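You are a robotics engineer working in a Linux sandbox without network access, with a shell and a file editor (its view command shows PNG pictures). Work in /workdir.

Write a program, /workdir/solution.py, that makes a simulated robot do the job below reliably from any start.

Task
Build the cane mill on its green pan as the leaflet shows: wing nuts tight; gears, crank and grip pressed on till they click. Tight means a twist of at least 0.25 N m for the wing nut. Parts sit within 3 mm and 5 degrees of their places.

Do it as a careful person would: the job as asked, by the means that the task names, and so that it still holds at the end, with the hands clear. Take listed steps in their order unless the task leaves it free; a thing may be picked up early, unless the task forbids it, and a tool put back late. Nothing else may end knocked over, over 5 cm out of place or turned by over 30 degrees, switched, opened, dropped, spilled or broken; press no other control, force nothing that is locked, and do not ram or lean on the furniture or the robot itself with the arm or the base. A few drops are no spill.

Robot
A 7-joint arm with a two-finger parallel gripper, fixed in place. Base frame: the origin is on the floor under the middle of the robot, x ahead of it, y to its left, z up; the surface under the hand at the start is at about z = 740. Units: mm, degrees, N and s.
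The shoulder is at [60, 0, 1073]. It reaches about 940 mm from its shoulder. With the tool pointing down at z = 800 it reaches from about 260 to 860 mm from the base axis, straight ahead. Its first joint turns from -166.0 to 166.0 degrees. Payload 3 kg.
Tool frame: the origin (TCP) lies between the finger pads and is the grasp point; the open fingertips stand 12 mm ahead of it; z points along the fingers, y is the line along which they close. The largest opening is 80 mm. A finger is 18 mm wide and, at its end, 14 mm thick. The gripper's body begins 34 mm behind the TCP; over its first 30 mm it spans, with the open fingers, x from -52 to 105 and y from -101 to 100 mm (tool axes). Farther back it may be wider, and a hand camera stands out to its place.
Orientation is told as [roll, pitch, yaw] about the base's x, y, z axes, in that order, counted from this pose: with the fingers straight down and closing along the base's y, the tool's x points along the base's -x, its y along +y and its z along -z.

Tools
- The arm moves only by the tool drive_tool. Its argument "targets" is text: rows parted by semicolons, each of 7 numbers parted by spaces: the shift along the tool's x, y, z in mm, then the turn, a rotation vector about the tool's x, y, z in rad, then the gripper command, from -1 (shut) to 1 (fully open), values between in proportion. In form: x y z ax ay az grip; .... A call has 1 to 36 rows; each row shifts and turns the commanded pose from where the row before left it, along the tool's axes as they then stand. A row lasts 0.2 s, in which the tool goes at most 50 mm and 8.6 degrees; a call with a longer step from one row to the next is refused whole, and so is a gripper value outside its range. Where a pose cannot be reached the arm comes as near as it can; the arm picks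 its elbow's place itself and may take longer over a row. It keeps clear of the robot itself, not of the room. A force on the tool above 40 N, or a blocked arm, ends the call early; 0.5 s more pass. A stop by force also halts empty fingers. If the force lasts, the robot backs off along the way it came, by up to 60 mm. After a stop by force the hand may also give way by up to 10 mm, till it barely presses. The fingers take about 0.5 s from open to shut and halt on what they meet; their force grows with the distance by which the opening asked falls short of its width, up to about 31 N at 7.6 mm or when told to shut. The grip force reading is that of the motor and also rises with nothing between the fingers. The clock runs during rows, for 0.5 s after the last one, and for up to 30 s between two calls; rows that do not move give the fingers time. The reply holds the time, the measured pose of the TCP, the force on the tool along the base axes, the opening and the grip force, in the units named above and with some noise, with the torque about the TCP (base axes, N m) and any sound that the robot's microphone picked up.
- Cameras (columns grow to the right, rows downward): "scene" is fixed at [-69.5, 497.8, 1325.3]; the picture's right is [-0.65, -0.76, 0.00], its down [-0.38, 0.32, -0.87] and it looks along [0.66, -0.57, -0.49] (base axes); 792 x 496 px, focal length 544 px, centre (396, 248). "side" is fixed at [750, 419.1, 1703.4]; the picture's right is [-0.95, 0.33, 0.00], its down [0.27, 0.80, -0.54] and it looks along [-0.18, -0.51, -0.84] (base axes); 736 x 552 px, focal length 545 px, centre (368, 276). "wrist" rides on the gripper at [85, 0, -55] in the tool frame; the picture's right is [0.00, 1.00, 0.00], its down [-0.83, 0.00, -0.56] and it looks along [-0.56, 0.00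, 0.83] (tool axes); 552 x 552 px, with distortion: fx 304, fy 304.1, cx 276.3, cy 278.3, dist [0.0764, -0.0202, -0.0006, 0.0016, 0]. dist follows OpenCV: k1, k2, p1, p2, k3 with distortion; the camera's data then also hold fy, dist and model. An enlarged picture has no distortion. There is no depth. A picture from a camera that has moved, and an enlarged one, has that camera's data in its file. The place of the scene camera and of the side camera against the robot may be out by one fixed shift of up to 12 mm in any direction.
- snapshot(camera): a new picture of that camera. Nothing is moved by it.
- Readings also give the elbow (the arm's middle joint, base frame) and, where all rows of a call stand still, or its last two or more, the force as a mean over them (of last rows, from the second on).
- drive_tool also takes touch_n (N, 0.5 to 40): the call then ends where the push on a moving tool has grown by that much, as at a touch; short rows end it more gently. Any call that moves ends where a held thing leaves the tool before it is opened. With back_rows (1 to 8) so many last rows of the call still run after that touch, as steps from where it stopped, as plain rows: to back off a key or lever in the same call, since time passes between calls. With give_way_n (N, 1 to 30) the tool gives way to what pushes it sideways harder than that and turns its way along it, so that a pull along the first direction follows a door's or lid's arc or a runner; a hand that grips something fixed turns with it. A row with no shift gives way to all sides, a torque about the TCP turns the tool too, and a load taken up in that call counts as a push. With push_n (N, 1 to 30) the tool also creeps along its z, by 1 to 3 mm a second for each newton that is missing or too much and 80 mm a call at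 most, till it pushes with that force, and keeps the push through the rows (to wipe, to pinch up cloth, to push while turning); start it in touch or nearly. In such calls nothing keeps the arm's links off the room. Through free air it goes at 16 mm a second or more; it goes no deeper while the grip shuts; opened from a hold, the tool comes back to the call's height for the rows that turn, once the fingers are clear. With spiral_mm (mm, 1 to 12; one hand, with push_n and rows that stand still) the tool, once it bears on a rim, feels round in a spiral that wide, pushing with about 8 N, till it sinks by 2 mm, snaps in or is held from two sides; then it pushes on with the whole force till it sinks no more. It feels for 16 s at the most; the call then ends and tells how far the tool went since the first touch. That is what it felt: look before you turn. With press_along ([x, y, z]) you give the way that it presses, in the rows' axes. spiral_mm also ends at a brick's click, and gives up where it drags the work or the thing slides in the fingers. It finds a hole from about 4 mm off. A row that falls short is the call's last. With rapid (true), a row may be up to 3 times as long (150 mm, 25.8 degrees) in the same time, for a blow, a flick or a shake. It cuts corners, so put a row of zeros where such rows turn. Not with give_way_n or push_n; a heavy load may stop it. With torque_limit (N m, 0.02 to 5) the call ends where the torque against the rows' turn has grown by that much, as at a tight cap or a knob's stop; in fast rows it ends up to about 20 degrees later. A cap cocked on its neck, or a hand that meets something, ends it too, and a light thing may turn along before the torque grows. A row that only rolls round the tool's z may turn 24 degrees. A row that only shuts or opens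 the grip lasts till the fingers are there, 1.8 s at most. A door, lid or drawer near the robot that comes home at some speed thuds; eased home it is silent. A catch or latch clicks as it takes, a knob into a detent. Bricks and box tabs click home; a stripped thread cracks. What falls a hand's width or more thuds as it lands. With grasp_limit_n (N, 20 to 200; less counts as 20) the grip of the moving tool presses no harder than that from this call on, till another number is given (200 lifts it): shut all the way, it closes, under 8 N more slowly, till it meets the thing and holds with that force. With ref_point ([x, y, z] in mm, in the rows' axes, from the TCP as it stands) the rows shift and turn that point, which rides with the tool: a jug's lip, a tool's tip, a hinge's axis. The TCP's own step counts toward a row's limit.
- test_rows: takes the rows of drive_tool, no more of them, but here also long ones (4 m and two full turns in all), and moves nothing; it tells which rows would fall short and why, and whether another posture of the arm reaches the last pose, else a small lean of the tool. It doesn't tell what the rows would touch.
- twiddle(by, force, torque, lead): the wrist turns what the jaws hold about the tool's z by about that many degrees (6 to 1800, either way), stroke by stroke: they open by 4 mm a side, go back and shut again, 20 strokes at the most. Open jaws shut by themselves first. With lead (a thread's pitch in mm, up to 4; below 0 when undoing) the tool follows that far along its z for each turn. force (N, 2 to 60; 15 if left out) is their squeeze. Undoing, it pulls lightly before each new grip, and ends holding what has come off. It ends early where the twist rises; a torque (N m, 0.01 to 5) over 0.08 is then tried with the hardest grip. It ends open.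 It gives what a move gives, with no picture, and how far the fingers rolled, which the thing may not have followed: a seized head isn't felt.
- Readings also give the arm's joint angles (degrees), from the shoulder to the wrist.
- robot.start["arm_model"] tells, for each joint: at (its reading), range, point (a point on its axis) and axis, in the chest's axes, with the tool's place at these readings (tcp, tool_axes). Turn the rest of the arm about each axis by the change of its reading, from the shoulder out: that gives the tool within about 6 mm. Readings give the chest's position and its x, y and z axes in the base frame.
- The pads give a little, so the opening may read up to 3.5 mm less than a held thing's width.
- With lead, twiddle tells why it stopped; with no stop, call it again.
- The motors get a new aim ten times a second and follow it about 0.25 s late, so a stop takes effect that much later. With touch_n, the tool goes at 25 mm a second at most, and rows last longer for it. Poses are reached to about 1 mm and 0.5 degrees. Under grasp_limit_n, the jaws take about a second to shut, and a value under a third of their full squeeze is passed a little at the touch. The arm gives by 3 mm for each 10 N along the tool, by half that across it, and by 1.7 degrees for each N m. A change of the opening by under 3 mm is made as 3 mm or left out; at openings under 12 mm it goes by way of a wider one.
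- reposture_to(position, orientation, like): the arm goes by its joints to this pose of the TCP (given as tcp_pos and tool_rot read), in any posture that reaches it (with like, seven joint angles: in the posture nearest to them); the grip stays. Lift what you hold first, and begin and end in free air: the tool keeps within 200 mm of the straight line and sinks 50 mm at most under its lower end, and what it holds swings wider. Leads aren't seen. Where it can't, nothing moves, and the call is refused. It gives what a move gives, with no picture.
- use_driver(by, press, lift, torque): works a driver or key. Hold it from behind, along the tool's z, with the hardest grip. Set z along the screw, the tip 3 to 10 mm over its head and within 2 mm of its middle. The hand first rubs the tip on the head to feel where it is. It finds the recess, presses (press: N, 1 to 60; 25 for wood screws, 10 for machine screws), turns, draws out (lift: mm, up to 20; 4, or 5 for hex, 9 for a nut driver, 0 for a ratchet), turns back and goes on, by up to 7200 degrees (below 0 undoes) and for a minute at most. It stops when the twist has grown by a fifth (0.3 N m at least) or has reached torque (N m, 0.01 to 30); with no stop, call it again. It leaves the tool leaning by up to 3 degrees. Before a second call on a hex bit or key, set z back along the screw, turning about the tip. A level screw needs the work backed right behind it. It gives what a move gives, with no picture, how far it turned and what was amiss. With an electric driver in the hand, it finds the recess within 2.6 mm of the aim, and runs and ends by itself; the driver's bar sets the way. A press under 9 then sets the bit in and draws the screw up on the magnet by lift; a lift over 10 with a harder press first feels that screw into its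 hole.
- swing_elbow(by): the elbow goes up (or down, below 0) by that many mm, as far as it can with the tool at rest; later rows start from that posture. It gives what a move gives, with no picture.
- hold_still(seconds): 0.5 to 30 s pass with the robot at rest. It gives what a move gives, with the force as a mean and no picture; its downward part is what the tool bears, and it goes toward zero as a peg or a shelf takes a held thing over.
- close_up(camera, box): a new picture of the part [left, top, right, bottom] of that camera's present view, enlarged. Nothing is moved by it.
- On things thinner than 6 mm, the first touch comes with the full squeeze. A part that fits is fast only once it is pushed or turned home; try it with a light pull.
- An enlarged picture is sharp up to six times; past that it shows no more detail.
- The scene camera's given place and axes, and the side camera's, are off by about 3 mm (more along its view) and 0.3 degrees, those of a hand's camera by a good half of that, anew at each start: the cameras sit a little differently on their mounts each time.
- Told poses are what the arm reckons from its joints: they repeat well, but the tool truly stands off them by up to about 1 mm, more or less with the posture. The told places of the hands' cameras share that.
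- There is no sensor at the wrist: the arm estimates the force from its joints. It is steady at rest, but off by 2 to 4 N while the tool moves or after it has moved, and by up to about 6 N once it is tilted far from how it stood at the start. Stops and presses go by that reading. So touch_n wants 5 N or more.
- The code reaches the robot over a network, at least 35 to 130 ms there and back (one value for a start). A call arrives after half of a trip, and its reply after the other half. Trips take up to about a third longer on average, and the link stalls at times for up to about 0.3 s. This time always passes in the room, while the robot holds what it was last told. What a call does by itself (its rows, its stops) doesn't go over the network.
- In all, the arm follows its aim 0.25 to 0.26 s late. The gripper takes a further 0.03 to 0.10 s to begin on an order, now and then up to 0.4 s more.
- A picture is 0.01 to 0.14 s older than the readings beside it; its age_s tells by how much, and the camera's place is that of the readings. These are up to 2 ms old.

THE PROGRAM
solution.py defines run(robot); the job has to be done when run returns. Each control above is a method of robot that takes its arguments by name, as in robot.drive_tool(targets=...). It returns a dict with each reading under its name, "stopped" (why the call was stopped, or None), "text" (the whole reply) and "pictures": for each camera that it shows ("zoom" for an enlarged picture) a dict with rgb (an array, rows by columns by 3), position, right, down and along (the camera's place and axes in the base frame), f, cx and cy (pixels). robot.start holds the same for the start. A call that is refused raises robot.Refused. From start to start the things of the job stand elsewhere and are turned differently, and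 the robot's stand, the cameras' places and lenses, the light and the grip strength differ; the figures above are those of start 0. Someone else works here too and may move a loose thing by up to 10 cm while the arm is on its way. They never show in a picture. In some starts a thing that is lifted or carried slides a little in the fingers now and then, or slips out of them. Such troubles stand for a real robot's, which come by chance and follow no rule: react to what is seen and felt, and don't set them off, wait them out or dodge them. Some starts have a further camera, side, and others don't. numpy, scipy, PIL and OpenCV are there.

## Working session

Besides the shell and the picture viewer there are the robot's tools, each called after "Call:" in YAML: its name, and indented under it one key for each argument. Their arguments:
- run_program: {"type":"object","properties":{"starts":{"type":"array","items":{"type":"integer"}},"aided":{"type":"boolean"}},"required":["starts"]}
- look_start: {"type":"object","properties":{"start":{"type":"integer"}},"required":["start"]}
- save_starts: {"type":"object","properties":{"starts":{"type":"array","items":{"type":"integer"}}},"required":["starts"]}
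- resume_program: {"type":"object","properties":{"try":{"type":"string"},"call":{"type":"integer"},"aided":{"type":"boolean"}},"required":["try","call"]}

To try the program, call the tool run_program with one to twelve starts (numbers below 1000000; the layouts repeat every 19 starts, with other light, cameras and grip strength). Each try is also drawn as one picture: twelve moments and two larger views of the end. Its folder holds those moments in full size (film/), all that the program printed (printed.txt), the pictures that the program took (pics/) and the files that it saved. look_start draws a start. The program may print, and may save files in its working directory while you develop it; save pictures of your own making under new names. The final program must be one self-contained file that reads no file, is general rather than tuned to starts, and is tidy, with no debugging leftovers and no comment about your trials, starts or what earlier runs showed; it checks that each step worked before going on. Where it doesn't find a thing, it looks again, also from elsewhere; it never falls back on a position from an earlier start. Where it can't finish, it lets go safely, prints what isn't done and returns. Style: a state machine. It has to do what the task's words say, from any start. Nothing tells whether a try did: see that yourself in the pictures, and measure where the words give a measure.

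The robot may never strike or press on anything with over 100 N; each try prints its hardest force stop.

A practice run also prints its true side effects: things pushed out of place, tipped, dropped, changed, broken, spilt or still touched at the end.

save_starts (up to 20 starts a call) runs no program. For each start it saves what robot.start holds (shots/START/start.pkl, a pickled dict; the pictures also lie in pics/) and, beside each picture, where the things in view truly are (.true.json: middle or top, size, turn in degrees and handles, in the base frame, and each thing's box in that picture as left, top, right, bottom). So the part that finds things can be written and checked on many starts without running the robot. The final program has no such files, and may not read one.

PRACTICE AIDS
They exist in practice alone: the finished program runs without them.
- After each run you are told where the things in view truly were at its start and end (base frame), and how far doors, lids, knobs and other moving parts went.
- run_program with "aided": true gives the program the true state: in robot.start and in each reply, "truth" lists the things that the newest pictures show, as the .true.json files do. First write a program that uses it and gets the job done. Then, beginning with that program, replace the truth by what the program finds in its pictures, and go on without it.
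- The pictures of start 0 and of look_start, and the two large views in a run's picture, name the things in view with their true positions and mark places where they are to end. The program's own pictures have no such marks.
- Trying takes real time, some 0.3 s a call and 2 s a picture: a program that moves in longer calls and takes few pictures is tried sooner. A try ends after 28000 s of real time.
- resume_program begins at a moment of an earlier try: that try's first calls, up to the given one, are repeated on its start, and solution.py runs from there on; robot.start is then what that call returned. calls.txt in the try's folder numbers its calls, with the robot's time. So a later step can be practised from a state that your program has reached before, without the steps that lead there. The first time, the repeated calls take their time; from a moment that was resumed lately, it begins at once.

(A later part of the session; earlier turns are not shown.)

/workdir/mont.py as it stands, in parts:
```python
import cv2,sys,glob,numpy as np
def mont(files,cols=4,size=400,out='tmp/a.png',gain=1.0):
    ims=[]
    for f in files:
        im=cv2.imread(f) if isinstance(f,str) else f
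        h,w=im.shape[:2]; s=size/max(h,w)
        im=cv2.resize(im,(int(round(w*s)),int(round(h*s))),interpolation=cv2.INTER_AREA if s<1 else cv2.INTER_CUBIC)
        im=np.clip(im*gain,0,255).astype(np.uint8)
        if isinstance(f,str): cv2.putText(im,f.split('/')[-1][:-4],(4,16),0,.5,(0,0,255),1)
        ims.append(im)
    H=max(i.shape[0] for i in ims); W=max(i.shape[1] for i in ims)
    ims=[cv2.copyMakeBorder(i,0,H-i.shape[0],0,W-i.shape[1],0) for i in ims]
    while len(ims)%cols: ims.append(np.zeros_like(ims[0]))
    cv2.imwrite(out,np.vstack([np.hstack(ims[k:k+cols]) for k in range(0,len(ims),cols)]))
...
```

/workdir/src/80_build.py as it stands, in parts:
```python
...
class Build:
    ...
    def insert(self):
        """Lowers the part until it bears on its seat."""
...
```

```bash
cd /workdir && cat dev.py exp/devlog.py exp/full.py; cat /tmp/a6.py; cat /tmp/o1.py; cat runs/059_start230/printed.txt; ls runs/059_start230/pics | wc -l; cat runs/059_start230/pics/$(ls runs/059_start230/pics | grep zoom.json | tail -1)
```

```text
"""dev helpers: load src modules into one namespace, draw overlays"""
import glob,json,pickle,sys,time
exec(compile(''.join(open(f).read() for f in sorted(glob.glob('/workdir/src/*.py'))+['/workdir/exp/devlog.py']),'solution_src','exec'))
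from mont import mont
np.set_printoptions(precision=2,suppress=True,linewidth=180)
def load(f,corr=None):
    d=json.load(open(f[:-4]+'.json')); d['rgb']=cv2.imread(f)[:,:,::-1]
    return Picture(d,correction=corr)
def overlay(p,items,hiders=(),im=None,s=1):
    if im is None: im=cv2.resize(p.rgb[:,:,::-1].copy(),None,fx=s,fy=s,interpolation=cv2.INTER_CUBIC)
    for shape,T in items:
        t=Trace(p,shape,T,1.5,hiders,most=2000)
        if not len(t.index): continue
        e,w=t.misfit(T,0.8)
        for q,ww in zip(t.pixels,w):
            q=(q+.5)*s-.5
            cv2.circle(im,(int(q[0]*8),int(q[1]*8)),8,(0,255,0) if ww>.4 else (255,0,255),-1,cv2.LINE_AA,3)
    return im
def paramfit(build,params,free,obs,iters=(3,2,1.5,1,1),fixcam=False,corr=np.eye(4),slack=None):
    """obs: list of [pictures, T]; fits shape params, poses and camera correction"""
    params=dict(params); obs=[list(o) for o in obs]; n=len(free); N=n+6+6*len(obs)
    T0=[o[1] for o in obs]
    for reach in iters:
        shape=build(**params); ds=[]
        for k in free:
            s2=build(**{**params,k:params[k]+1e-3})
            ds.append((s2.points-shape.points)/1e-3 if s2.points.shape==shape.points.shape else 0*shape.points)
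            if s2.points.shape!=shape.points.shape: print('topology',k)
        H=np.eye(N)*1e-2; g=np.zeros(N)
        for i,(pics,T) in enumerate(obs):
            o=n+6+6*i
            if slack is not None:
                w=1/(np.array(slack)*np.repeat([1,np.pi/180],3))**2; H[o:o+6,o:o+6]+=np.diag(w)
                g[o:o+6]+=w*np.r_[T[:3,3]-T0[i][:3,3],unscrew(T@inverse(T0[i]))[3:]]
            for p in pics:
                p.camera=p.told@corr
                t=Trace(p,shape,T,reach,most=1500)
                if not len(t.index): continue
                e,w=t.misfit(T,reach*.4); push=t.gradient(T); W=carry(T,t.points)
                J=np.zeros((len(e),N))
                for j,d in enumerate(ds): J[:,j]=np.sum(push*(d[t.index]@T[:3,:3].T),1)
                if not fixcam: J[:,n:n+3]=-push@p.camera[:3,:3]; J[:,n+3:n+6]=-np.cross(W-p.eye,push)@p.camera[:3,:3]
                J[:,o:o+3]=push; J[:,o+3:o+6]=np.cross(W-T[:3,3],push)
                H+=J.T@(J*w[:,None]); g+=J.T@(e*w)
        x=-np.linalg.solve(H,g)
        for j,k in enumerate(free): params[k]+=x[j]
        corr=corr@screw(x[n:n+6])
        for i,ob in enumerate(obs): ob[1]=about(ob[1][:3,3],screw(x[n+6+6*i:n+12+6*i]))@ob[1]
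    for pics,T in obs:
        for p in pics: p.camera=p.told@corr
    return params,obs,corr
def log(*a): print(*[round(float(x),2) if isinstance(x,(float,np.floating)) else x for x in a])
def rundir(n,s): return glob.glob(f'/workdir/runs/{n:03d}_*{s}')[0] if isinstance(s,str) else f'/workdir/runs/{n:03d}_start{s}'
def pic(run,call,corr=None):
    calls=[int(l.split()[1]) for l in open(run+'/replies.txt') if l.startswith('==') and 'close_up' in l]
    files=sorted(glob.glob(run+'/pics/*_zoom.png'),key=lambda f:int(f.split('/')[-1].split('_')[0]))
    calls=calls[-len(files):]
    return load(files[calls.index(call)],corr)
KIND={k.name:k for k in KINDS}

class _R:
    start=None; Refused=Exception
def state(run,call=None,name=''):
    fs=sorted(glob.glob(run+'/states/%s*%s*.pkl'%('%04d'%call if call is not None else '',name)))
    return restore(_R(),pickle.load(open(fs[-1],'rb')))[0]
import re as _re
def reply_tool(run,call):
    best=None
    for t in open(run+'/replies.txt').read().split('\n== '):
        t=t.lstrip('= ')
        if int(t.split()[0])>=call: break
        m=_re.search(r'tcp_pos: (\[.*?\])\ntool_rot: (\[.*?\])',t)
        if m: best=(eval(m[1]),eval(m[2]),float(_re.search(r'grip_width: ([\d.]+)',t)[1]))
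    return tool_pose(best[0],*best[1][::-1]),best[2]
def shot(run,call,b):
    """the picture as the program had it"""
    p=pic(run,call,b.arm.correction); p.tool,p.opening=reply_tool(run,call)
    if 'position=(self.tool' in open(run+'/solution.py').read():
        p.told[:3,3]=(p.tool@b.arm.mount)[:3,3]; p.camera=p.told@b.arm.correction
    return p
def before(run,call):
    fs=[f for f in sorted(glob.glob(run+'/states/*.pkl')) if int(f.split('/')[-1][:4])<call]
    return restore(_R(),pickle.load(open(fs[-1],'rb')))[0]
def truth(run,call):
    f=open(run+'/truth.pkl','rb'); out=None
    try:
        while 1:
            n,t=pickle.load(f)
            if n>call: break
            out=t
    except EOFError: pass
    return out if isinstance(out,list) else out.get('things',out)


import pickle as _pickle, time as _time
np.set_printoptions(precision=1, suppress=True, linewidth=200)
_DEV = {"calls": 0, "clock": 0.0, "truth": None}


def log(*args):
    with open("log.txt", "a") as f:
        print("[%d %.0fs]" % (_DEV["calls"], _DEV["clock"]), *[round(float(a), 2) if isinstance(a, (float, np.floating)) else a for a in args], file=f)


class Counted:
    def __init__(self, robot):
        self._robot, self.start, self.Refused = robot, robot.start, robot.Refused

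    def __getattr__(self, name):
        def call(**kw):
            _DEV["calls"] += 1
            try:
                r = getattr(self._robot, name)(**kw)
            except self.Refused as e:
                _DEV["calls"] -= 1
                log("REFUSED", name, str(e)[:200], np.round(kw.get("position", [])), np.round(kw.get("like", [])))
                raise
            _DEV["clock"] = r.get("clock", _DEV["clock"])
            _DEV["truth"] = r.get("truth", _DEV["truth"])
            if name == "close_up" and "truth" in r:
                with open("truth.pkl", "ab") as f:
                    _pickle.dump((_DEV["calls"], r["truth"]), f)
            with open("replies.txt", "a") as f:
                print("==", _DEV["calls"], name, {k: v for k, v in kw.items() if k != "targets"}, len(kw.get("targets", "").split(";")), "\n", r["text"], file=f)
            return r
        return call


def checkpoint(b, state):
    import os
    os.makedirs("states", exist_ok=True)
    ix = {id(t): i for i, t in enumerate(b.scene.things)}
    skip = ("arm", "scene", "planner", "eyes", "steps", "thing", "move", "step", "errand", "quarry")
    d = dict(state=state.__name__, things=[(t.kind.name, {k: v for k, v in vars(t).items() if k not in ("kind", "shape", "picture")}) for t in b.scene.things],
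             scene={k: v for k, v in vars(b.scene).items() if k not in ("things", "held", "lost")}, held=ix.get(id(b.scene.held)),
             lost=[(k.name, p) for k, p in b.scene.lost], thing=ix.get(id(b.thing)), errand=ix.get(id(b.errand)), quarry=ix.get(id(b.quarry)), step=b.steps.index(b.step) if b.step else None,
             steps=[(ix.get(id(s.thing)), s.tries, s.detours, s.seat) for s in b.steps], move=tuple(b.move) if b.move else None,
             build={k: v for k, v in vars(b).items() if k not in skip}, tint=b.eyes.tint, calls=_DEV["calls"],
             arm={k: v for k, v in vars(b.arm).items() if k not in ("robot", "kinematics", "lens", "reply")},
             reply={k: v for k, v in b.arm.reply.items() if k != "pictures"},
             lens={**b.arm.lens, "rgb": np.zeros((b.arm.lens["rgb"].shape[0], 1, 3), np.uint8)}, kin=vars(b.arm.kinematics))
    _pickle.dump(d, open("states/%04d_%s.pkl" % (_DEV["calls"], state.__name__), "wb"))
    if _DEV.get("stop") == state.__name__:
        raise _Stop


class _Stop(Exception):
    pass


def restore(robot, d):
    kinds = {k.name: k for k in KINDS + [LEAFLET]}
    arm = Arm.__new__(Arm); vars(arm).update(d["arm"]); arm.robot, arm.lens, arm.reply = robot, d["lens"], d["reply"]
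    arm.kinematics = Kinematics.__new__(Kinematics); vars(arm.kinematics).update(d["kin"])
    real = globals()["Arm"]; globals()["Arm"] = lambda robot: arm
    b = Build(robot); globals()["Arm"] = real
    for name, v in d["things"]:
        t = Thing(kinds[name], v["pose"]); vars(t).update(v); b.scene.things.append(t)
    vars(b.scene).update(d["scene"]); vars(b).update(d["build"]); b.eyes.tint = d["tint"]
    thing = lambda i: None if i is None else b.scene.things[i]
    b.scene.held, b.thing, b.scene.lost = thing(d["held"]), thing(d["thing"]), [(kinds[k], p) for k, p in d.get("lost", [])]
    for s, v in zip(b.steps, d.get("steps", [])):
        s.thing, s.tries, s.detours, s.seat = thing(v[0]), *v[1:]
    b.steps = b.steps[:len(d.get("steps", b.steps))]
    b.errand, b.quarry = thing(d.get("errand")), thing(d.get("quarry"))
    b.step = b.steps[d["step"]] if d.get("step") is not None else next(iter(b.to_do), None)
    m = d["move"]
    b.move = None if not m else Move(*m) if len(m) > 4 else Move(m[0], m[1], m[3], m[2], m[2])
    _DEV["calls"] = d["calls"]
    return b, getattr(b, d["state"], None)


def run(robot):
    Build(Counted(robot)).run()
from lodge import *
fs=sorted(glob.glob('tmp/lodged_*.pkl'))[int(sys.argv[1])::2]
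ims=[]
for f in fs:
    b,t=case(f); t0=time.time()
    m=b.planner.nudging_move(t,[])
    if m:
        T=t.pose@m.grasp
        print(f[11:-4],'tilt',tilts(T[None]),'tip z',round(hand_height(T[None],np.zeros(1))[1][0]-b.scene.floor,1),'gain',b.planner.thing_room(t,(m.drag@t.pose)[None]),'cost',round(m.cost,1),'%.0fs'%(time.time()-t0),flush=True)
    else: print(f[11:-4],None,'%.0fs'%(time.time()-t0),flush=True)
    im=np.full((300,300,3),255,np.uint8); c=t.middle
    px=lambda p:np.round(np.column_stack([150-(p[:,1]-c[1])*1.4,150-(p[:,0]-c[0])*1.4])).astype(int)
    cl=b.scene.cloud(t)
    for pts,col in [(cl[cl[:,2]<800],(0,0,0)),(carry(t.pose,t.shape.skin(2.5)),(0,150,0))]:
        for q in px(pts): cv2.circle(im,tuple(map(int,q)),1,col,-1)
    if m:
        box=np.array([(x,y,9.) for x in (-9,9) for y in (-15,15)])
        for S,col in ((T,(0,0,255)),(m.drag@T,(255,0,0))): cv2.polylines(im,[cv2.convexHull(px(carry(S,box)).astype(np.int32))],True,col,2)
    cv2.putText(im,f[11:-4],(4,16),0,.55,(255,0,255),2); ims.append(im)
pickle.dump(ims,open('tmp/ims%s.pkl'%sys.argv[1],'wb'))
import sys; sys.path.insert(0,'/tmp'); from c import *
ims=[]
for a in sys.argv[1:]:
    run,calls=a.split(':'); run='runs/'+run
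    for c in map(int,calls.split(',')):
        b=before(run,c); p=shot(run,c,b)
        things=[t for t in b.scene.things if not t.fitted and p.shows(p.project(t.middle))]
        im=overlay(p,[(t.shape,t.pose) for t in things]); cv2.putText(im,'%s %d'%(run[5:],c),(5,30),0,1,(0,0,255),2); ims.append(im)
mont(ims,min(4,len(ims)),450)
The wing nut slipped from the fingers.
Looking again for: wing nut
The crank slipped from the fingers.
Looking again for: crank
Looking again for: wing nut
Looking again for: wing nut
Looking again for: wing nut
Looking again for: wing nut
The wing nut slipped from the fingers.
Looking again for: wing nut
Looking again for: wing nut
Looking again for: wing nut
Not done: wing nut, brass gear, steel gear, steel gear, crank, grip
720
{"position": [662.0, 70.3, 993.3], "right": [0.7717, 0.5197, -0.3666], "down": [0.6335, -0.6785, 0.3717], "along": [-0.0556, -0.5191, -0.8529], "f": 1305.2, "cx": 275.4, "cy": 291.9, "age_s": 0.046}
```

```bash
cd /workdir && cat > /tmp/z.py <<'EOF'
import sys; sys.path.insert(0,'/tmp'); from c import *
run='runs/'+sys.argv[1]; a,b=int(sys.argv[2]),int(sys.argv[3]); size=int(sys.argv[4]) if len(sys.argv)>4 else 150
calls=[l.split() for l in open(run+'/calls.txt') if 'close_up' in l]
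files=sorted(glob.glob(run+'/pics/*_zoom.png'),key=lambda f:int(f.split('/')[-1].split('_')[0]))
print(len(calls),len(files))
ims=[]
for c,f in zip(calls,files):
    if a<=int(c[0])<=b:
        im=cv2.resize(cv2.imread(f),(size,size),interpolation=cv2.INTER_AREA); cv2.putText(im,c[0],(2,14),0,.5,(0,0,255),2); ims.append(im)
n=1500//size
while len(ims)%n: ims.append(np.zeros_like(ims[0]))
cv2.imwrite('tmp/a.png',np.vstack([np.hstack(ims[i:i+n]) for i in range(0,len(ims),n)]))
EOF
python3 /tmp/z.py 059_start230 400 720
```

```text
357 357
```

View /workdir/tmp/a.png

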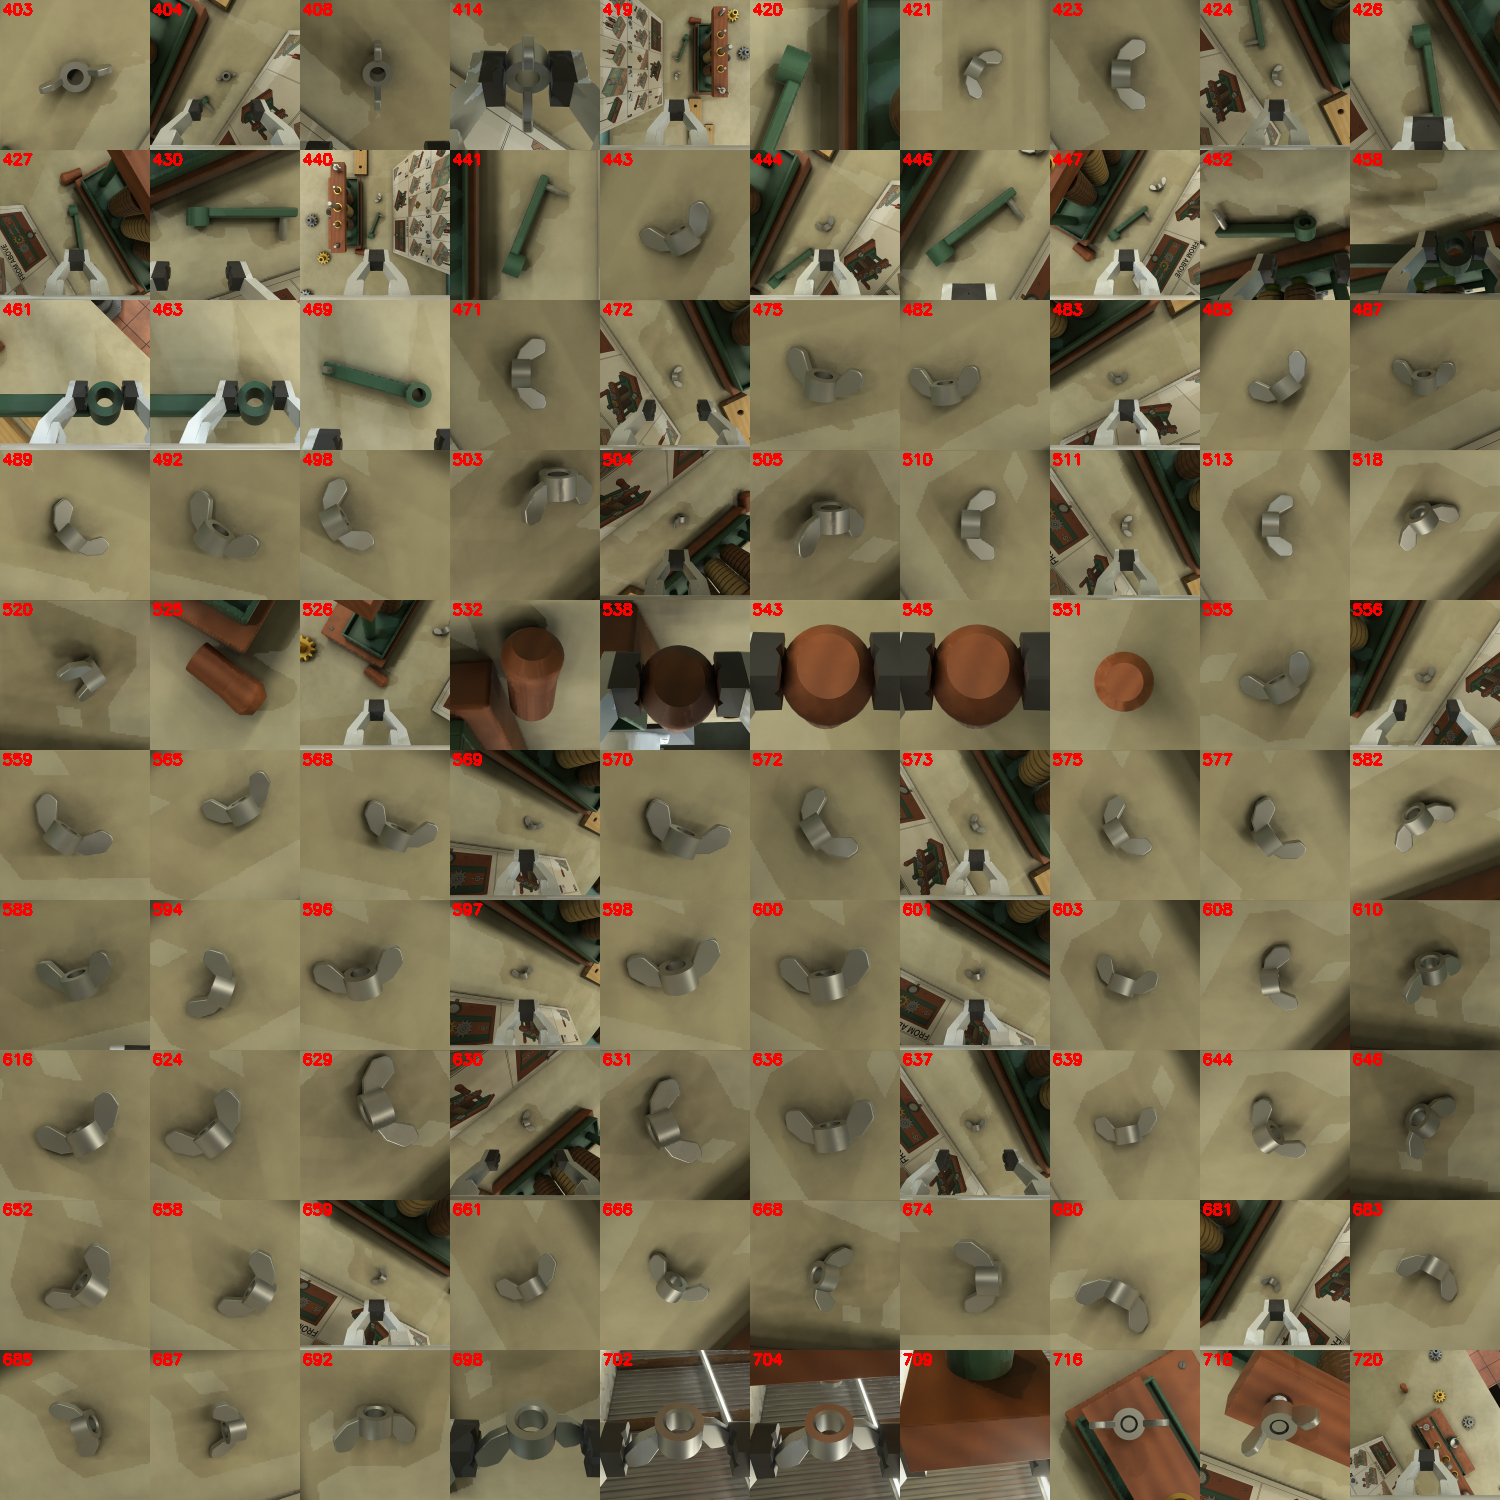

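```bash
cd /workdir && python3 /tmp/z.py 059_start230 686 860; sed -n 405,420p runs/059_start230/calls.txt;  sed -n 690,722p runs/059_start230/calls.txt; cat src/20_parts.py
```

```text
357 357
405 629.4 s drive_tool
406 630.5 s reposture_to
407 631.5 s drive_tool
408 631.5 s close_up
409 632.7 s drive_tool
410 635.1 s drive_tool
411 636.5 s drive_tool
412 637.5 s drive_tool
413 639.5 s drive_tool
414 639.6 s close_up
415 659.9 s drive_tool
416 662.5 s drive_tool
417 663.7 s drive_tool
418 666.1 s drive_tool
419 666.2 s close_up
420 666.8 s close_up
690 1145.3 s drive_tool
691 1146.5 s drive_tool
692 1146.6 s close_up
693 1147.7 s drive_tool
694 1150.0 s drive_tool
695 1151.4 s drive_tool
696 1152.9 s drive_tool
697 1155.1 s drive_tool
698 1155.2 s close_up
699 1158.5 s drive_tool
700 1165.0 s drive_tool
701 1166.4 s reposture_to
702 1166.5 s close_up
703 1167.7 s drive_tool
704 1167.8 s close_up
705 1168.6 s drive_tool
706 1169.6 s drive_tool
707 1170.6 s drive_tool
708 1172.5 s drive_tool
709 1172.6 s close_up
710 1175.7 s drive_tool
711 1178.3 s drive_tool
712 1179.5 s drive_tool
713 1181.1 s drive_tool
714 1185.5 s drive_tool
715 1186.5 s drive_tool
716 1186.6 s close_up
717 1189.1 s drive_tool
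718 1189.2 s close_up
719 1191.5 s drive_tool
720 1191.6 s close_up
721 1192.7 s drive_tool
722 1192.8 s close_up


# ---------------------------------------------------------------- the things on the table

TEETH = 11
BUSHING_X, STUD_X, RING_Y, PIN_X, BOARD_HEIGHT = 56.0, 125.0, -71.0, 111.0, 7.8
ALONG_X = turn(Z, 90) @ turn(X, 90)


def base_shape(walls):
    """The mill's base; without its walls only the crisp edges are left."""
    plain = dict(outline=walls)
    solids = [block(GREEN, -155, 155, -46, 46, 29, 40, outline=False),
              block(RED, -169.5, 169.5, -99.5, 54.8, 0, 29, **plain),
              block(GREEN, -155, 155, 42.5, 46, 29, 49, **plain),
              lathe(GREEN, [(27, 30), (27, 42)], y=RING_Y),
              lathe(BRASS, [(5, 99.5), (5, 113.5)], y=19, n=12, place=turn(X, 90), outline=False)]
    for side in (-1, 1):
        solids += [block(GREEN, *sorted((side * 151.5, side * 155)), -42.3, 42.3, 29, 49, **plain),
                   block(GREEN, *sorted((side * 12, side * 155)), -46, -42.5, 29, 49, **plain),
                   lathe(GREY, [(5, 40), (5, 174), (4, 176)], side * STUD_X, n=24)]
    bushings = (-BUSHING_X, 0, BUSHING_X)
    solids += [lathe(BRASS, [(15, 40), (15, 54)], x) for x in bushings]
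    screws = [rim(4, 30.8, x, -82) for x in (-150, -60, 60, 150)]
    return Shape(solids, [rim(8.1, 54, x) for x in bushings] + [rim(23.3, 42, y=RING_Y)] + screws)


def leaflet_shape():
    """The leaning card with its prop, the boxes ruled on it and its most colourful drawings."""
    lean = turn(X, 90 - 28)
    drawings = [[(-89, 39), (-16, 11), (7, 31), (-3, 69), (-70, 87)]]
    drawings += [[(x - 35, y + 8), (x + 17, y - 11), (x + 34, y), (x + 22, y + 12), (x - 22, y + 22)]
                 for x in (-162, -81, 0, 81, 162) for y in (112, 201)]
    rules = [((-202, y), (202, y)) for y in (8, 97, 186)] + [((x, 97), (x, 270)) for x in (-121.3, -40.5, 40.5, 121.3)]
    return Shape([block(GREY, -210.5, 210.5, 0, 297, -1.5, 0, place=lean),
                  prism(OTHER, [(8, 0), (160, 0), (136, 242)], -170, 170, place=ALONG_X, outline=False),
                  block(RED, 52, 192, 16.5, 81, 0, 0.3, place=lean)]
                 + [prism(RED, corners, 0, 0.3, place=lean, outline=False) for corners in drawings],
                 [carry(lean, [[(*a, 0.4), (*b, 0.4), Z, Z] for a, b in rules])], 4)


def roller_shape(colour, radius, length):
    return Shape([lathe(colour, [(26, 12), (27, 13.5), (27, 90.5), (26, 92)]),
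                  lathe(GREY, [(4.4, 0), (6, 2.5), (6, 14)]),
                  lathe(GREY, [(radius, 90), (radius, length - 4), (radius - 2.4, length)])])


def bridge_shape():
    holes = [(10.5, 0)] + [(r, side * x) for side in (-1, 1) for r, x in ((8.6, BUSHING_X), (7.3, STUD_X))]
    rings = [(14.5, 0), (12.5, -BUSHING_X), (12.5, BUSHING_X)]
    return Shape([block(RED, -149.9, 149.9, -22.9, 22.9, 0.2, 19.8)],
                 [rim(r, 20, x) for r, x in holes + rings] + [rim(r, 0, x, facing=-1) for r, x in holes])


def nut_shape():
    wing = [(9, 2.6), (17.4, 5.8), (24.3, 14.9), (21.8, 22.5), (15.3, 22.3), (9, 13.2)]
    wings = [prism(GREY, wing, -1.9, 1.9, place=turn(Z, side) @ turn(X, 90)) for side in (0, 180)]
    return Shape([lathe(GREY, [(10, 0), (10, 12.2)])] + wings, [rim(5.3, 12.2), rim(6.2, 0, facing=-1)], 1.0)


def gear_shape(colour, radius, height):
    tooth = [(21, -3.3), (27.6, -2.75), (31.5, -1), (31.5, 1), (27.6, 2.75), (21, 3.3)]
    teeth = [prism(colour, tooth, 0, 10, place=turn(Z, k * 360 / TEETH)) for k in range(TEETH)]
    return Shape([lathe(colour, [(22.6, 0), (22.6, 10)], n=44), lathe(colour, [(13, 9), (13, height)])] + teeth,
                 bore(radius, height), 1.5)


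def crank_shape():
    section = [(y + 2.7 * math.cos(a), z + 2.7 * math.sin(a))
               for k, (y, z) in enumerate(((6.3, 9.3), (-6.3, 9.3), (-6.3, 2.7), (6.3, 2.7)))
               for a in np.radians(90 * k + np.arange(0, 91, 30))]
    return Shape([prism(GREEN, section, 10, 121.5, place=ALONG_X), lathe(GREEN, [(15, 0), (15, 22)]),
                  lathe(GREY, [(4, 10), (4, 40.5), (3, 42)], PIN_X, n=24)], bore(8.3, 22), 1.5)


def grip_shape():
    return Shape([lathe(RED, [(13, 0), (13, 31)]), lathe(RED, [(13, 30.9), (14.9, 49.2), (9, 58)])],
                 [rim(6.1, 0, facing=-1)], 1.5)


def bore(radius, height):
    return [rim(radius, height), rim(radius, 0, facing=-1)]


class Kind:
    """A sort of thing: its shape, the ways it can lie, and where the fingers can take it.

    fold is the number of turns about z that leave it looking the same, 0 if it is round;
    a pinch is (x, z, width, turns from y to the directions of closing, reluctance); tugs only serve to drag it;
    weight is (newtons, x, z of the centre of mass).
    """

    def __init__(self, name, count, shape, rests, fold, pinches=(), weight=(0.0, 0, 0), tugs=(), reversible=False):
        self.name, self.count, self.shape, self.fold = name, count, shape, fold
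        self.pinches, self.tugs = list(pinches), list(tugs)
        self.weight, self.centre = weight[0], np.array([weight[1], 0.0, weight[2]])
        self.colour = shape.solids[0].colour
        self.rests = [self.laid(R) for R in rests]
        self.flips = [np.eye(4)] + [about(shape.middle, turn(X, 180))] * reversible

    def laid(self, R):
        """The thing turned by R, with its middle over the origin and its lowest point at z = 0."""
        middle = carry(R, self.shape.middle)
        return shift(-middle[0], -middle[1], -carry(R, self.shape.corners)[:, 2].min()) @ R

    def landings(self):
        """Each rest with the poses from which the thing, once let go, settles into it, and their lean."""
        found = []
        for rest in self.rests:
            found.append((rest, rest, 0))
            for axis in (X, -X, Y, -Y):
                leaning = [self.laid(turn(axis, lean) @ rest) for lean in range(0, 91, 15)]
                heights = np.array([carry(T, self.centre)[2] for T in leaning])
                found += [(rest, leaning[k], 15 * k) for k in range(1, 6)
                          if np.diff(heights)[:k + 1].min() > 0.15 and heights[k] - heights[0] < 35]
        return found

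    def yaws(self, rest):
        """Turns about the vertical that cover all the looks of the thing as it lies."""
        if abs(rest[2, 2]) < 0.99:
            return np.arange(0, 360, 10)
        return np.arange(0, 360 / self.fold, 10) if self.fold else [0]

    def attitudes(self):
        """Turns that cover all the looks of the thing, however it lies."""
        step = 10 if self.shape.radius > 45 else 16
        k = np.arange(41000 // step ** 2) + 0.5
        leans = np.degrees(np.arccos(1 - 2 * k / len(k) / len(self.flips)))
        spins = np.arange(0, 360 / self.fold, step) if self.fold else [0]
        angles = [(yaw, lean, spin) for yaw, lean in zip(137.508 * k, leans) for spin in spins]
        return Rotation.from_euler("ZYZ", angles, degrees=True).as_matrix()

    def settled(self, T):
        """The pose in which the thing comes to rest, over the same spot, when let go at T just above z = 0."""
        rest = min(self.landings, key=lambda landing: angle(landing[1][2, :3], T[2, :3]))[0]
        return shift(*carry(T, self.shape.middle)[:2], 0) @ self.laid(swing(T[:3, :3] @ rest[2, :3], Z) @ T)

    def grasps(self):
        return self.holds(self.pinches)

    def rough_grasps(self):
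        return self.holds(self.pinches + self.tugs)

    def holds(self, pinches):
        """Tool poses in the thing's frame at which only the pads touch it, their widths and reluctance."""
        skin, found = self.shape.skin(2.5), []
        leans = np.array([turn(Y, a) @ pose(POINTING_DOWN) @ shift(0, 0, -PAD_MIDDLE) for a in np.arange(0, 360, 7.5)])
        for x, z, width, directions, reluctance in pinches:
            free = None
            for direction in directions:
                tools = shift(x, 0, z) @ direction @ leans
                if free is None or directions is not ALL_ROUND:
                    free = np.ones(len(tools), bool)
                    for back, wider in ((0, 2.5), (10, 8), (20, 8), (35, 8)):
                        body, fingers = hand_clearance(tools @ shift(0, 0, -back), np.full(len(tools), width + wider),
                                                       0, skin, 4)
                        free &= (body > 2.5) & (fingers > 0.4)
                found += [(tool, width, reluctance) for tool in tools[free]]
        return tuple(np.array(column) for column in zip(*found))


UP, SIDE, DOWN = np.eye(4), turn(Y, 90), turn(X, 180)
ALL_ROUND = [turn(Z, k * 180 / TEETH) for k in range(2 * TEETH)]
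ACROSS, ALONG, ENDWAYS = [UP, turn(Z, 180)], [turn(Z, 90), turn(Z, -90)], [turn(X, 90), turn(X, -90)]
BY_THE_TIPS = [turn(Z, roll) @ shift(0, y, 0) @ along for roll in (0, 15, -15) for y in (2, -2) for along in ALONG]
TUG = 10.0


def round_pinches(width, heights, reluctance=0.0):
    return [(0, z, width, ALL_ROUND, reluctance + 0.2 * i) for i, z in enumerate(heights)]


def gear_kind(name, count, colour, radius, height):
    pinches = round_pinches(26, (20, 22.5, 25)) + round_pinches(63, (7, 12), 2) + [(0, height / 2, height, ENDWAYS, 2)]
    propped = turn(Y, 90 + math.degrees(math.atan2(18, height - 10)))
    return Kind(name, count, gear_shape(colour, radius, height), [UP, DOWN, SIDE, propped], TEETH, pinches, (1.5, 0, 8))


BASE = Kind("base", 1, base_shape(True), [UP], 1)
BASE_EDGES = base_shape(False)
LEAFLET = Kind("leaflet", 1, leaflet_shape(), [UP], 1)
RACK = Kind("roller rack", 1, Shape([block(PALE, -120, 120, -30, 30, 0, 18.8)]), [UP], 2,
            [(x, 12, 60, ACROSS, 0) for x in (-75, -40, 40, 75)], (1.6, 0, 9))
BOARD = Kind("peg board", 1, Shape([block(PALE, -60, 60, -20, 20, 0, BOARD_HEIGHT)] + [
    lathe(OTHER, [(4.5, 7), (4.5, 28)], x, n=12, outline=False) for x in (-40, 40)]), [UP], 2)
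STRAINER = Kind("strainer", 1, Shape([lathe(GREY, [(19.5, 0), (21, 1.6), (21, 32)])], [rim(18, 32)], 1.5),
                [UP, SIDE, DOWN], 0, round_pinches(42, (25, 20, 16, 10)) + [(0, 16, 32, ENDWAYS, 2)], (0.5, 0, 12))
DRIVE_ROLLER = Kind("drive roller", 1, roller_shape(PALE, 8, 165), [UP, SIDE], 0,
                    round_pinches(16, (140, 152, 124, 108)) + round_pinches(54, (80, 66, 52, 38, 24), 0.8),
                    (2.5, 0, 68), round_pinches(12, (2, 0, -3), TUG))
SIDE_ROLLER = Kind("side roller", 2, roller_shape(RED, 6, 140), [UP, SIDE], 0,
                   round_pinches(12, (126, 132, 116, 106)) + round_pinches(54, (80, 66, 52, 38, 24), 0.8),
                   (2, 0, 60), round_pinches(12, (2, 0, -3), TUG))
SLEEVE = Kind("sleeve", 2, Shape([lathe(GREEN, [(11, 0), (11, 96)])], bore(7.5, 96), 1.5), [UP, SIDE], 0,
              round_pinches(22, (92, 84, 66, 48)) + round_pinches(22, (4, 12, 30)), (0.5, 0, 48), reversible=True)
BRIDGE = Kind("bridge", 1, bridge_shape(), [UP, DOWN, turn(X, 90), turn(X, -90)], 2,
              [(x, z, 46, ACROSS, abs(x) / 40 + abs(z - 12) / 10)
               for x in (-80, -37, -20, 0, 20, 37, 80) for z in (12, 16, 8)]
              + [(x, 10, 20, ENDWAYS, 2) for x in (-28, 28)],
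              (1.8, 0, 10), [(x, 12, 46, ACROSS, TUG) for x in (-130, -105, 105, 130)])
NUT = Kind("wing nut", 2, nut_shape(), [UP, turn(X, 127), *[turn(X, 90) @ turn(Z, a) for a in (0, 17, -17)], DOWN], 2,
           [(0, z, 20, ACROSS, abs(z - 11.5)) for z in (11.5, 13, 9.5, 6)]
           + [(0, 15, 48.6, ALONG, 3), (0, 15, 48.6, BY_THE_TIPS, 4), (0, 10, 48.6, BY_THE_TIPS, 4.5)], (0.3, 0, 8))
BRASS_GEAR = gear_kind("brass gear", 1, BRASS, 8.3, 28)
STEEL_GEAR = gear_kind("steel gear", 2, GREY, 6.3, 25)
CRANK = Kind("crank", 1, crank_shape(), [UP, turn(Y, 3) @ turn(X, 90), turn(Y, 3) @ turn(X, -90)], 1,
             [(0, 12, 30, ACROSS, 0), (0, 15, 30, ACROSS, 0.3), (45, 10.5, 18, ACROSS, 1.5)]
             + [(PIN_X, z, 8, ALONG, 0.6) for z in (27, 33)] + [(0, z, 30, ALONG, 1) for z in (22, 25)]
             + [(x, 6, 12, ENDWAYS, 1) for x in (30, 48, 70, 92)] + [(0, 11, 22, ENDWAYS, 1.5)], (1.5, 48, 9))
GRIP = Kind("grip", 1, grip_shape(), [UP, turn(Y, 88), DOWN], 0,
            round_pinches(29.5, (49,)) + round_pinches(26, (24, 14), 0.3) + [(0, 29, 58, ENDWAYS, 2)], (0.3, 0, 31),
            round_pinches(26, (2,), TUG))
KINDS = [BASE, BRIDGE, RACK, DRIVE_ROLLER, SIDE_ROLLER, CRANK, BOARD, SLEEVE,
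         BRASS_GEAR, STEEL_GEAR, GRIP, STRAINER, NUT]
```

View /workdir/tmp/a.png

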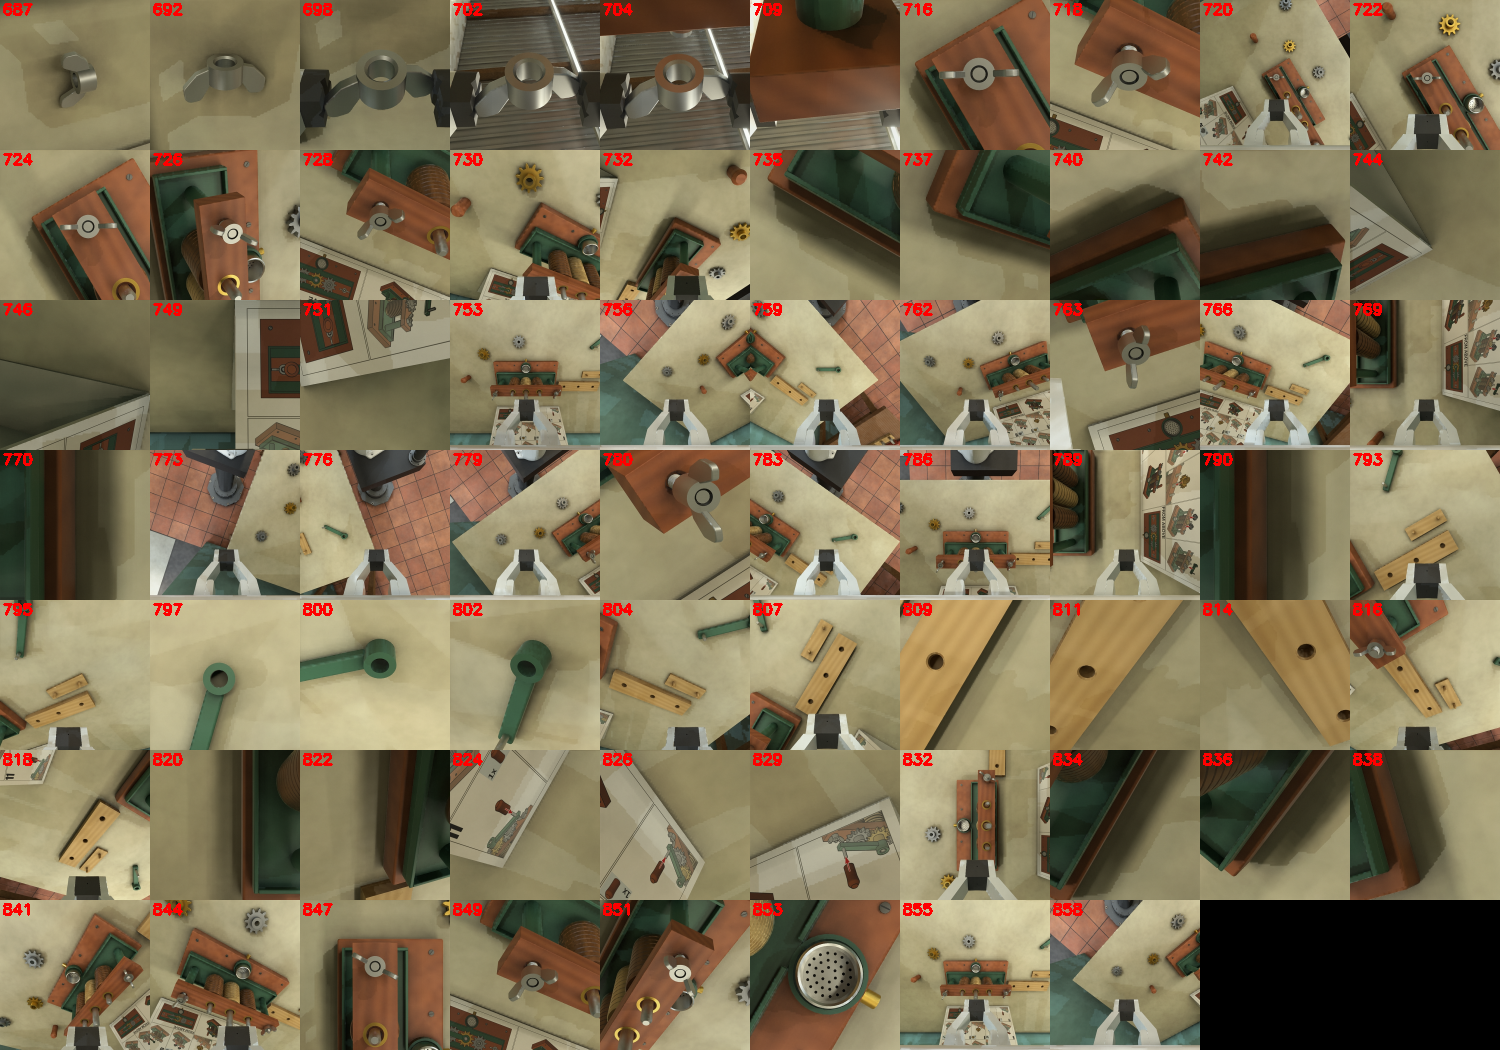

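```bash
cd /workdir && ./build.sh exp/devlog.py exp/full.py && cat src/15_hand.py && sed -n 120,192p src/35_finding.py
```

```text
# ---------------------------------------------------------------- the hand

POINTING_DOWN = np.diag([-1.0, 1.0, -1.0])
OPEN = 80.0
PAD_MIDDLE = 3.0

# Boxes (x0, x1, y0, y1, z0, z1) in the tool frame, mirrored in y; a finger's y counts from its pad.
BODY_BOXES = np.array([(-19, 19, -101, 101, -45, -34), (-22, 22, -103, 103, -90, -45),
                       (-32, 32, -103, 103, -155, -88), (-55, -28, -18, 18, -130, -43),
                       (72, 109, -15, 15, -130, -47), (30, 80, -8, 8, -130, -65),
                       (-46, 46, -46, 46, -290, -105)], np.float32)
FINGER_BOXES = np.array([(-6.5, 6.5, 0, 15, 9, 12), (-9, 9, 0, 15, -6, 9.5), (-10, 10, 7, 21, -15, -6),
                         (-10.5, 10.5, 11, 27, -34, -15)], np.float32)

# Balls around the forearm and the wrist: (distance back along the forearm, offset along the wrist's axis, radius).
FOREARM = np.array([(0, -15, 58), (0, 45, 55), (0, 95, 56), (65, 85, 54), (130, 60, 58), (190, 25, 64), (260, 0, 66)])


def tool_pose(at, yaw=0.0, pitch=0.0, roll=0.0):
    return pose(Rotation.from_euler("xyz", (roll, pitch, yaw), degrees=True).as_matrix() @ POINTING_DOWN, at)


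def box_distance(points, boxes):
    """Distance of each point from the nearest box."""
    outside = np.maximum(np.maximum(boxes[:, ::2] - points[:, None], points[:, None] - boxes[:, 1::2]), 0)
    return np.sqrt(np.einsum("ijk,ijk->ij", outside, outside).min(1))


def hand_clearance(tools, widths, play, points, far=30.0):
    """Room (up to far) between the points and, at each tool pose, the hand's body and its fingers.

    The fingers move between the widths and an opening that is wider by play.
    """
    body, fingers = np.full((2, len(tools)), far)
    boxes = FINGER_BOXES + np.float32([0, 0, 0, play / 2, 0, 0])
    points = points.astype(np.float32)
    for first in range(0, len(tools), 64):
        some = tools[first:first + 64].astype(np.float32)
        local = points @ some[:, :3, :3] - some[:, None, :3, 3] @ some[:, :3, :3]
        x, y, z = local[..., 0], np.abs(local[..., 1]), local[..., 2]
        i, j = np.nonzero((x > -55 - far) & (x < 109 + far) & (y < 103 + far) & (z < far - 34))
        np.minimum.at(body, first + i, box_distance(local[i, j], BODY_BOXES))
        i, j = np.nonzero((np.abs(x) < 11 + far) & (y < 67 + far) & (z > -34 - far) & (z < 12 + far))
        beside = np.column_stack([x[i, j], y[i, j] - widths[first + i] / 2, z[i, j]])
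        np.minimum.at(fingers, first + i, box_distance(beside, boxes))
    return body, fingers


def hand_height(tools, openings):
    """Height of the lowest corner of the hand's body, and of its fingers, at each tool pose."""
    up = tools[:, 2, :3]

    def lowest(boxes, up):
        return np.minimum(up[:, None] * boxes[:, ::2], up[:, None] * boxes[:, 1::2]).sum(2).min(1)

    lower = np.column_stack([up[:, 0], -np.abs(up[:, 1]), up[:, 2]])
    return (tools[:, 2, 3] + lowest(BODY_BOXES, up),
            tools[:, 2, 3] + lowest(FINGER_BOXES, lower) + lower[:, 1] * openings / 2)


@functools.lru_cache(None)
def hand_shape(opening):
    """The fingers, a little enlarged, and the front of the hand, as they hide things from its camera."""
    boxes = FINGER_BOXES + (-1, 1, opening / 2 - 0.5, opening / 2 + 1, -1, 1)
    return Shape([block(OTHER, *box, place=turn(Z, side), outline=False) for box in boxes for side in (0, 180)]
                 + [block(OTHER, -17, 17, -101, 101, -45, -34.5, outline=False)])
            anchor = carry(rest, solids[0].corners.mean(0))
            foot = picture.ground(patch.mean(0), floor + anchor[2])
            scored = []
            for yaw in kind.yaws(rest):
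                T = pose(at=foot) @ turn(Z, yaw) @ pose(at=-anchor) @ rest
                inside = np.zeros((2 * pad + 1, 2 * pad + 1), np.uint8)
                for solid in solids:
                    pixels = (picture.project(carry(T, solid.corners)) - patch.mean(0)) * shrink + pad
                    cv2.fillConvexPoly(inside, cv2.convexHull((pixels * 8).astype(np.int32)), 1, shift=3)
                halo = grown(inside, 3) & ~grown(inside, 1)
                score = (cv2.matchTemplate(votes[window], inside / np.float32(inside.sum() + 1), cv2.TM_CCORR)
                         - 0.6 * cv2.matchTemplate(same[window], halo / np.float32(halo.sum() + 1), cv2.TM_CCORR))
                _, best, _, where = cv2.minMaxLoc(score)
                moved = picture.ground((corner + where + 0.5) / shrink - 0.5, foot[2]) - foot
                scored.append((best, pose(at=moved) @ T))
            peaks = [s for i, s in enumerate(scored)
                     if s[0] >= max(scored[i - 1][0], scored[(i + 1) % len(scored)][0]) or kind.colour == GREY]
            found += [(score, rank, T) for rank, (score, T) in enumerate(sorted(peaks, key=lambda s: -s[0]))]
        found.sort(key=lambda s: -s[0])
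        return [T for i, (score, rank, T) in enumerate(found)
                if (i < 8 or rank < 3) and score > max(0.2, found[0][0] - 0.25)]


class Stray(Sighting):
    """A picture with the patches of one colour that known things cannot show, even where they lie over such things."""

    def __init__(self, picture, tint, known, floor, colour):
        super().__init__(picture, tint, ())
        self.depth, material = picture.render(known, floor)
        margin = 3 * picture.f / np.median(self.depth)
        self.covered = grown(np.isin(material, (colour, GREY, OTHER)), margin)
        self.labels[(self.labels == TABLE) & ~grown(material == TABLE, margin)] = GREY
        self.found = self.patches(colour, True)
        self.patch = None

    def spot(self, patch):
        """About where a small thing is that shows as the patch."""
        depth = np.percentile(self.depth[patch[:, 1], patch[:, 0]], 30)
        return self.picture.eye + self.picture.rays(patch.mean(0)) * (depth - 15)

    def pick(self, spot):
        """Settles on the largest patch near the spot; tells whether there is one."""
        pixel, scale = self.picture.project(spot), self.picture.f / np.linalg.norm(spot - self.picture.eye)
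        near = [patch for patch in self.found if np.linalg.norm(patch - pixel, axis=1).min() < 30 * scale]
        self.patch = near[0] if near else None
        return bool(near)

    def support(self, points):
        """How much each point has for it: 1 over the patch, a half where it cannot be seen."""
        inside = np.zeros(self.depth.shape, np.float32)
        inside[self.patch[:, 1], self.patch[:, 0]] = 1
        blur = 2 * self.picture.f / np.median(self.depth)
        inside = cv2.GaussianBlur(np.maximum(inside, 0.5 * self.covered), (0, 0), blur)
        columns, rows = np.moveaxis(np.clip(self.picture.project(points), 0, self.picture.size - 1).astype(int), -1, 0)
        hidden = (points - self.picture.eye) @ self.picture.camera[:3, 2] > self.depth[rows, columns] + 8
        return np.where(hidden, 0.4, inside[rows, columns])


def meeting_point(strays):
    """The point nearest to the rays through the middles of the picked patches."""
    across = [np.eye(3) - np.outer(*[unit(s.picture.rays(s.patch.mean(0)))] * 2) for s in strays]
    return np.linalg.lstsq(sum(across), sum(A @ s.picture.eye for A, s in zip(across, strays)), rcond=None)[0]


def likely_poses(kind, strays, count):
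    """The poses, of any lean and height, that lay most of the kind's colour over the picked patches."""
    skin = np.vstack([solid.skin(4) for solid in kind.shape.solids if solid.colour == kind.colour])
    middle = skin.mean(0)
    points = (skin[::len(skin) // 50 + 1] - middle) @ kind.attitudes.transpose(0, 2, 1)
    places = meeting_point(strays) + np.vstack([0 * X, np.eye(3), -np.eye(3)]) * kind.shape.radius / 6
    scores = np.array([sum(stray.support(points + place).mean(1) for stray in strays) for place in places])
    return [pose(kind.attitudes[i], places[scores[:, i].argmax()]) @ pose(at=-middle)
            for i in np.argsort(-scores.max(0))[:count]]
```

Call:
run_program:
  starts: [223,230]
  aided: true

```text
start 223: the program ran to its end; ended at 1096 s after 746 calls; force stops 0; side effects: none; picture: runs/060_start223/film.png
truly, at the start (base frame, mm): side roller middle [718.0, 429.0, 767.0], turned 175.0 degrees; side roller middle [848.0, 217.0, 810.0], turned 19.0 degrees; drive roller middle [562.0, 126.0, 767.0], turned 82.0 degrees; spacer sleeve middle [554.0, 323.0, 796.0], turned -104.0 degrees; spacer sleeve middle [535.0, 245.0, 796.0], turned -104.0 degrees; mill bridge middle [704.0, -519.0, 750.0], turned -92.0 degrees; juice strainer middle [743.0, -54.0, 756.0], turned -6.0 degrees; wing nut middle [486.0, 16.0, 751.0], turned -79.0 degrees; wing nut middle [472.0, 125.0, 751.0], turned -77.0 degrees; brass gear middle [396.0, -362.0, 754.0], turned -25.0 degrees; steel gear middle [780.0, -136.0, 752.0], turned 99.0 degrees; steel gear middle [566.0, -504.0, 752.0], turned 110.0 degrees; mill crank middle [461.0, -103.0, 752.0], turned -98.0 degrees; crank grip middle [828.0, -439.0, 754.0], turned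 89.0 degrees
truly, at the end (base frame, mm): side roller middle [632.0, -44.0, 852.0], turned -163.0 degrees; side roller middle [632.0, -156.0, 852.0], turned 140.0 degrees; drive roller middle [632.0, -100.0, 865.0], turned 38.0 degrees; spacer sleeve middle [632.0, -225.0, 828.0], turned -92.0 degrees; spacer sleeve middle [632.0, 25.0, 828.0], turned 82.0 degrees; mill bridge middle [632.0, -100.0, 886.0], turned 90.0 degrees; juice strainer middle [562.0, -101.0, 786.0], turned -1.0 degrees; wing nut middle [632.0, 25.0, 907.0], turned -46.0 degrees; wing nut middle [632.0, -225.0, 907.0], turned 39.0 degrees; brass gear middle [632.0, -101.0, 911.0], turned -156.0 degrees; steel gear middle [633.0, -156.0, 910.0], turned 42.0 degrees; steel gear middle [633.0, -44.0, 910.0], turned -27.0 degrees; mill crank middle [633.0, -155.0, 947.0], turned -90.0 degrees; crank grip middle [633.0, -211.0, 967.0], turned -67.0 degrees
The crank slipped from the fingers.
Looking again for: crank
Done.

start 230: the program ran to its end; ended at 1164 s after 795 calls; force stops 0; side effects: none; picture: runs/060_start230/film.png
truly, at the start (base frame, mm): side roller middle [575.0, 561.0, 810.0], turned -66.0 degrees; side roller middle [757.0, 240.0, 767.0], turned -93.0 degrees; drive roller middle [796.0, 302.0, 822.0], turned 164.0 degrees; spacer sleeve middle [562.0, 425.0, 796.0], turned -90.0 degrees; spacer sleeve middle [562.0, 345.0, 796.0], turned -90.0 degrees; mill bridge middle [651.0, -479.0, 750.0], turned 62.0 degrees; juice strainer middle [448.0, 428.0, 756.0], turned 46.0 degrees; wing nut middle [691.0, 129.0, 751.0], turned 3.0 degrees; wing nut middle [730.0, 78.0, 751.0], turned -133.0 degrees; brass gear middle [447.0, -222.0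, 754.0], turned 90.0 degrees; steel gear middle [356.0, -414.0, 752.0], turned 147.0 degrees; steel gear middle [386.0, -35.0, 752.0], turned -129.0 degrees; mill crank middle [707.0, -61.0, 752.0], turned 68.0 degrees; crank grip middle [636.0, -192.0, 754.0], turned -106.0 degrees; cane mill leaflet middle [891.0, 15.0, 873.0], turned -90.0 degrees; roller rack middle [635.0, 311.0, 749.0], turned -91.0 degrees
truly, at the end (base frame, mm): side roller middle [582.0, -56.0, 852.0], turned 17.0 degrees; side roller middle [582.0, 56.0, 852.0], turned 128.0 degrees; drive roller middle [582.0, 0.0, 865.0], turned -17.0 degrees; spacer sleeve middle [582.0, -125.0, 828.0], turned 151.0 degrees; spacer sleeve middle [582.0, 124.0, 828.0], turned -117.0 degrees; mill bridge middle [582.0, 0.0, 886.0], turned 90.0 degrees; juice strainer middle [511.0, -1.0, 786.0], turned -134.0 degrees; wing nut middle [582.0, 125.0, 907.0], turned -29.0 degrees; wing nut middle [582.0, -125.0, 907.0], turned -41.0 degrees; brass gear middle [582.0, 0.0, 911.0], turned 138.0 degrees; steel gear middle [582.0, 55.0, 910.0], turned -86.0 degrees; steel gear middle [582.0, -56.0, 910.0], turned 173.0 degrees; mill crank middle [582.0, -54.0, 947.0], turned -90.0 degrees; crank grip middle [582.0, -111.0, 967.0], turned 28.0 degrees
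The drive roller slipped from the fingers.
Looking again for: drive roller
Done.
```

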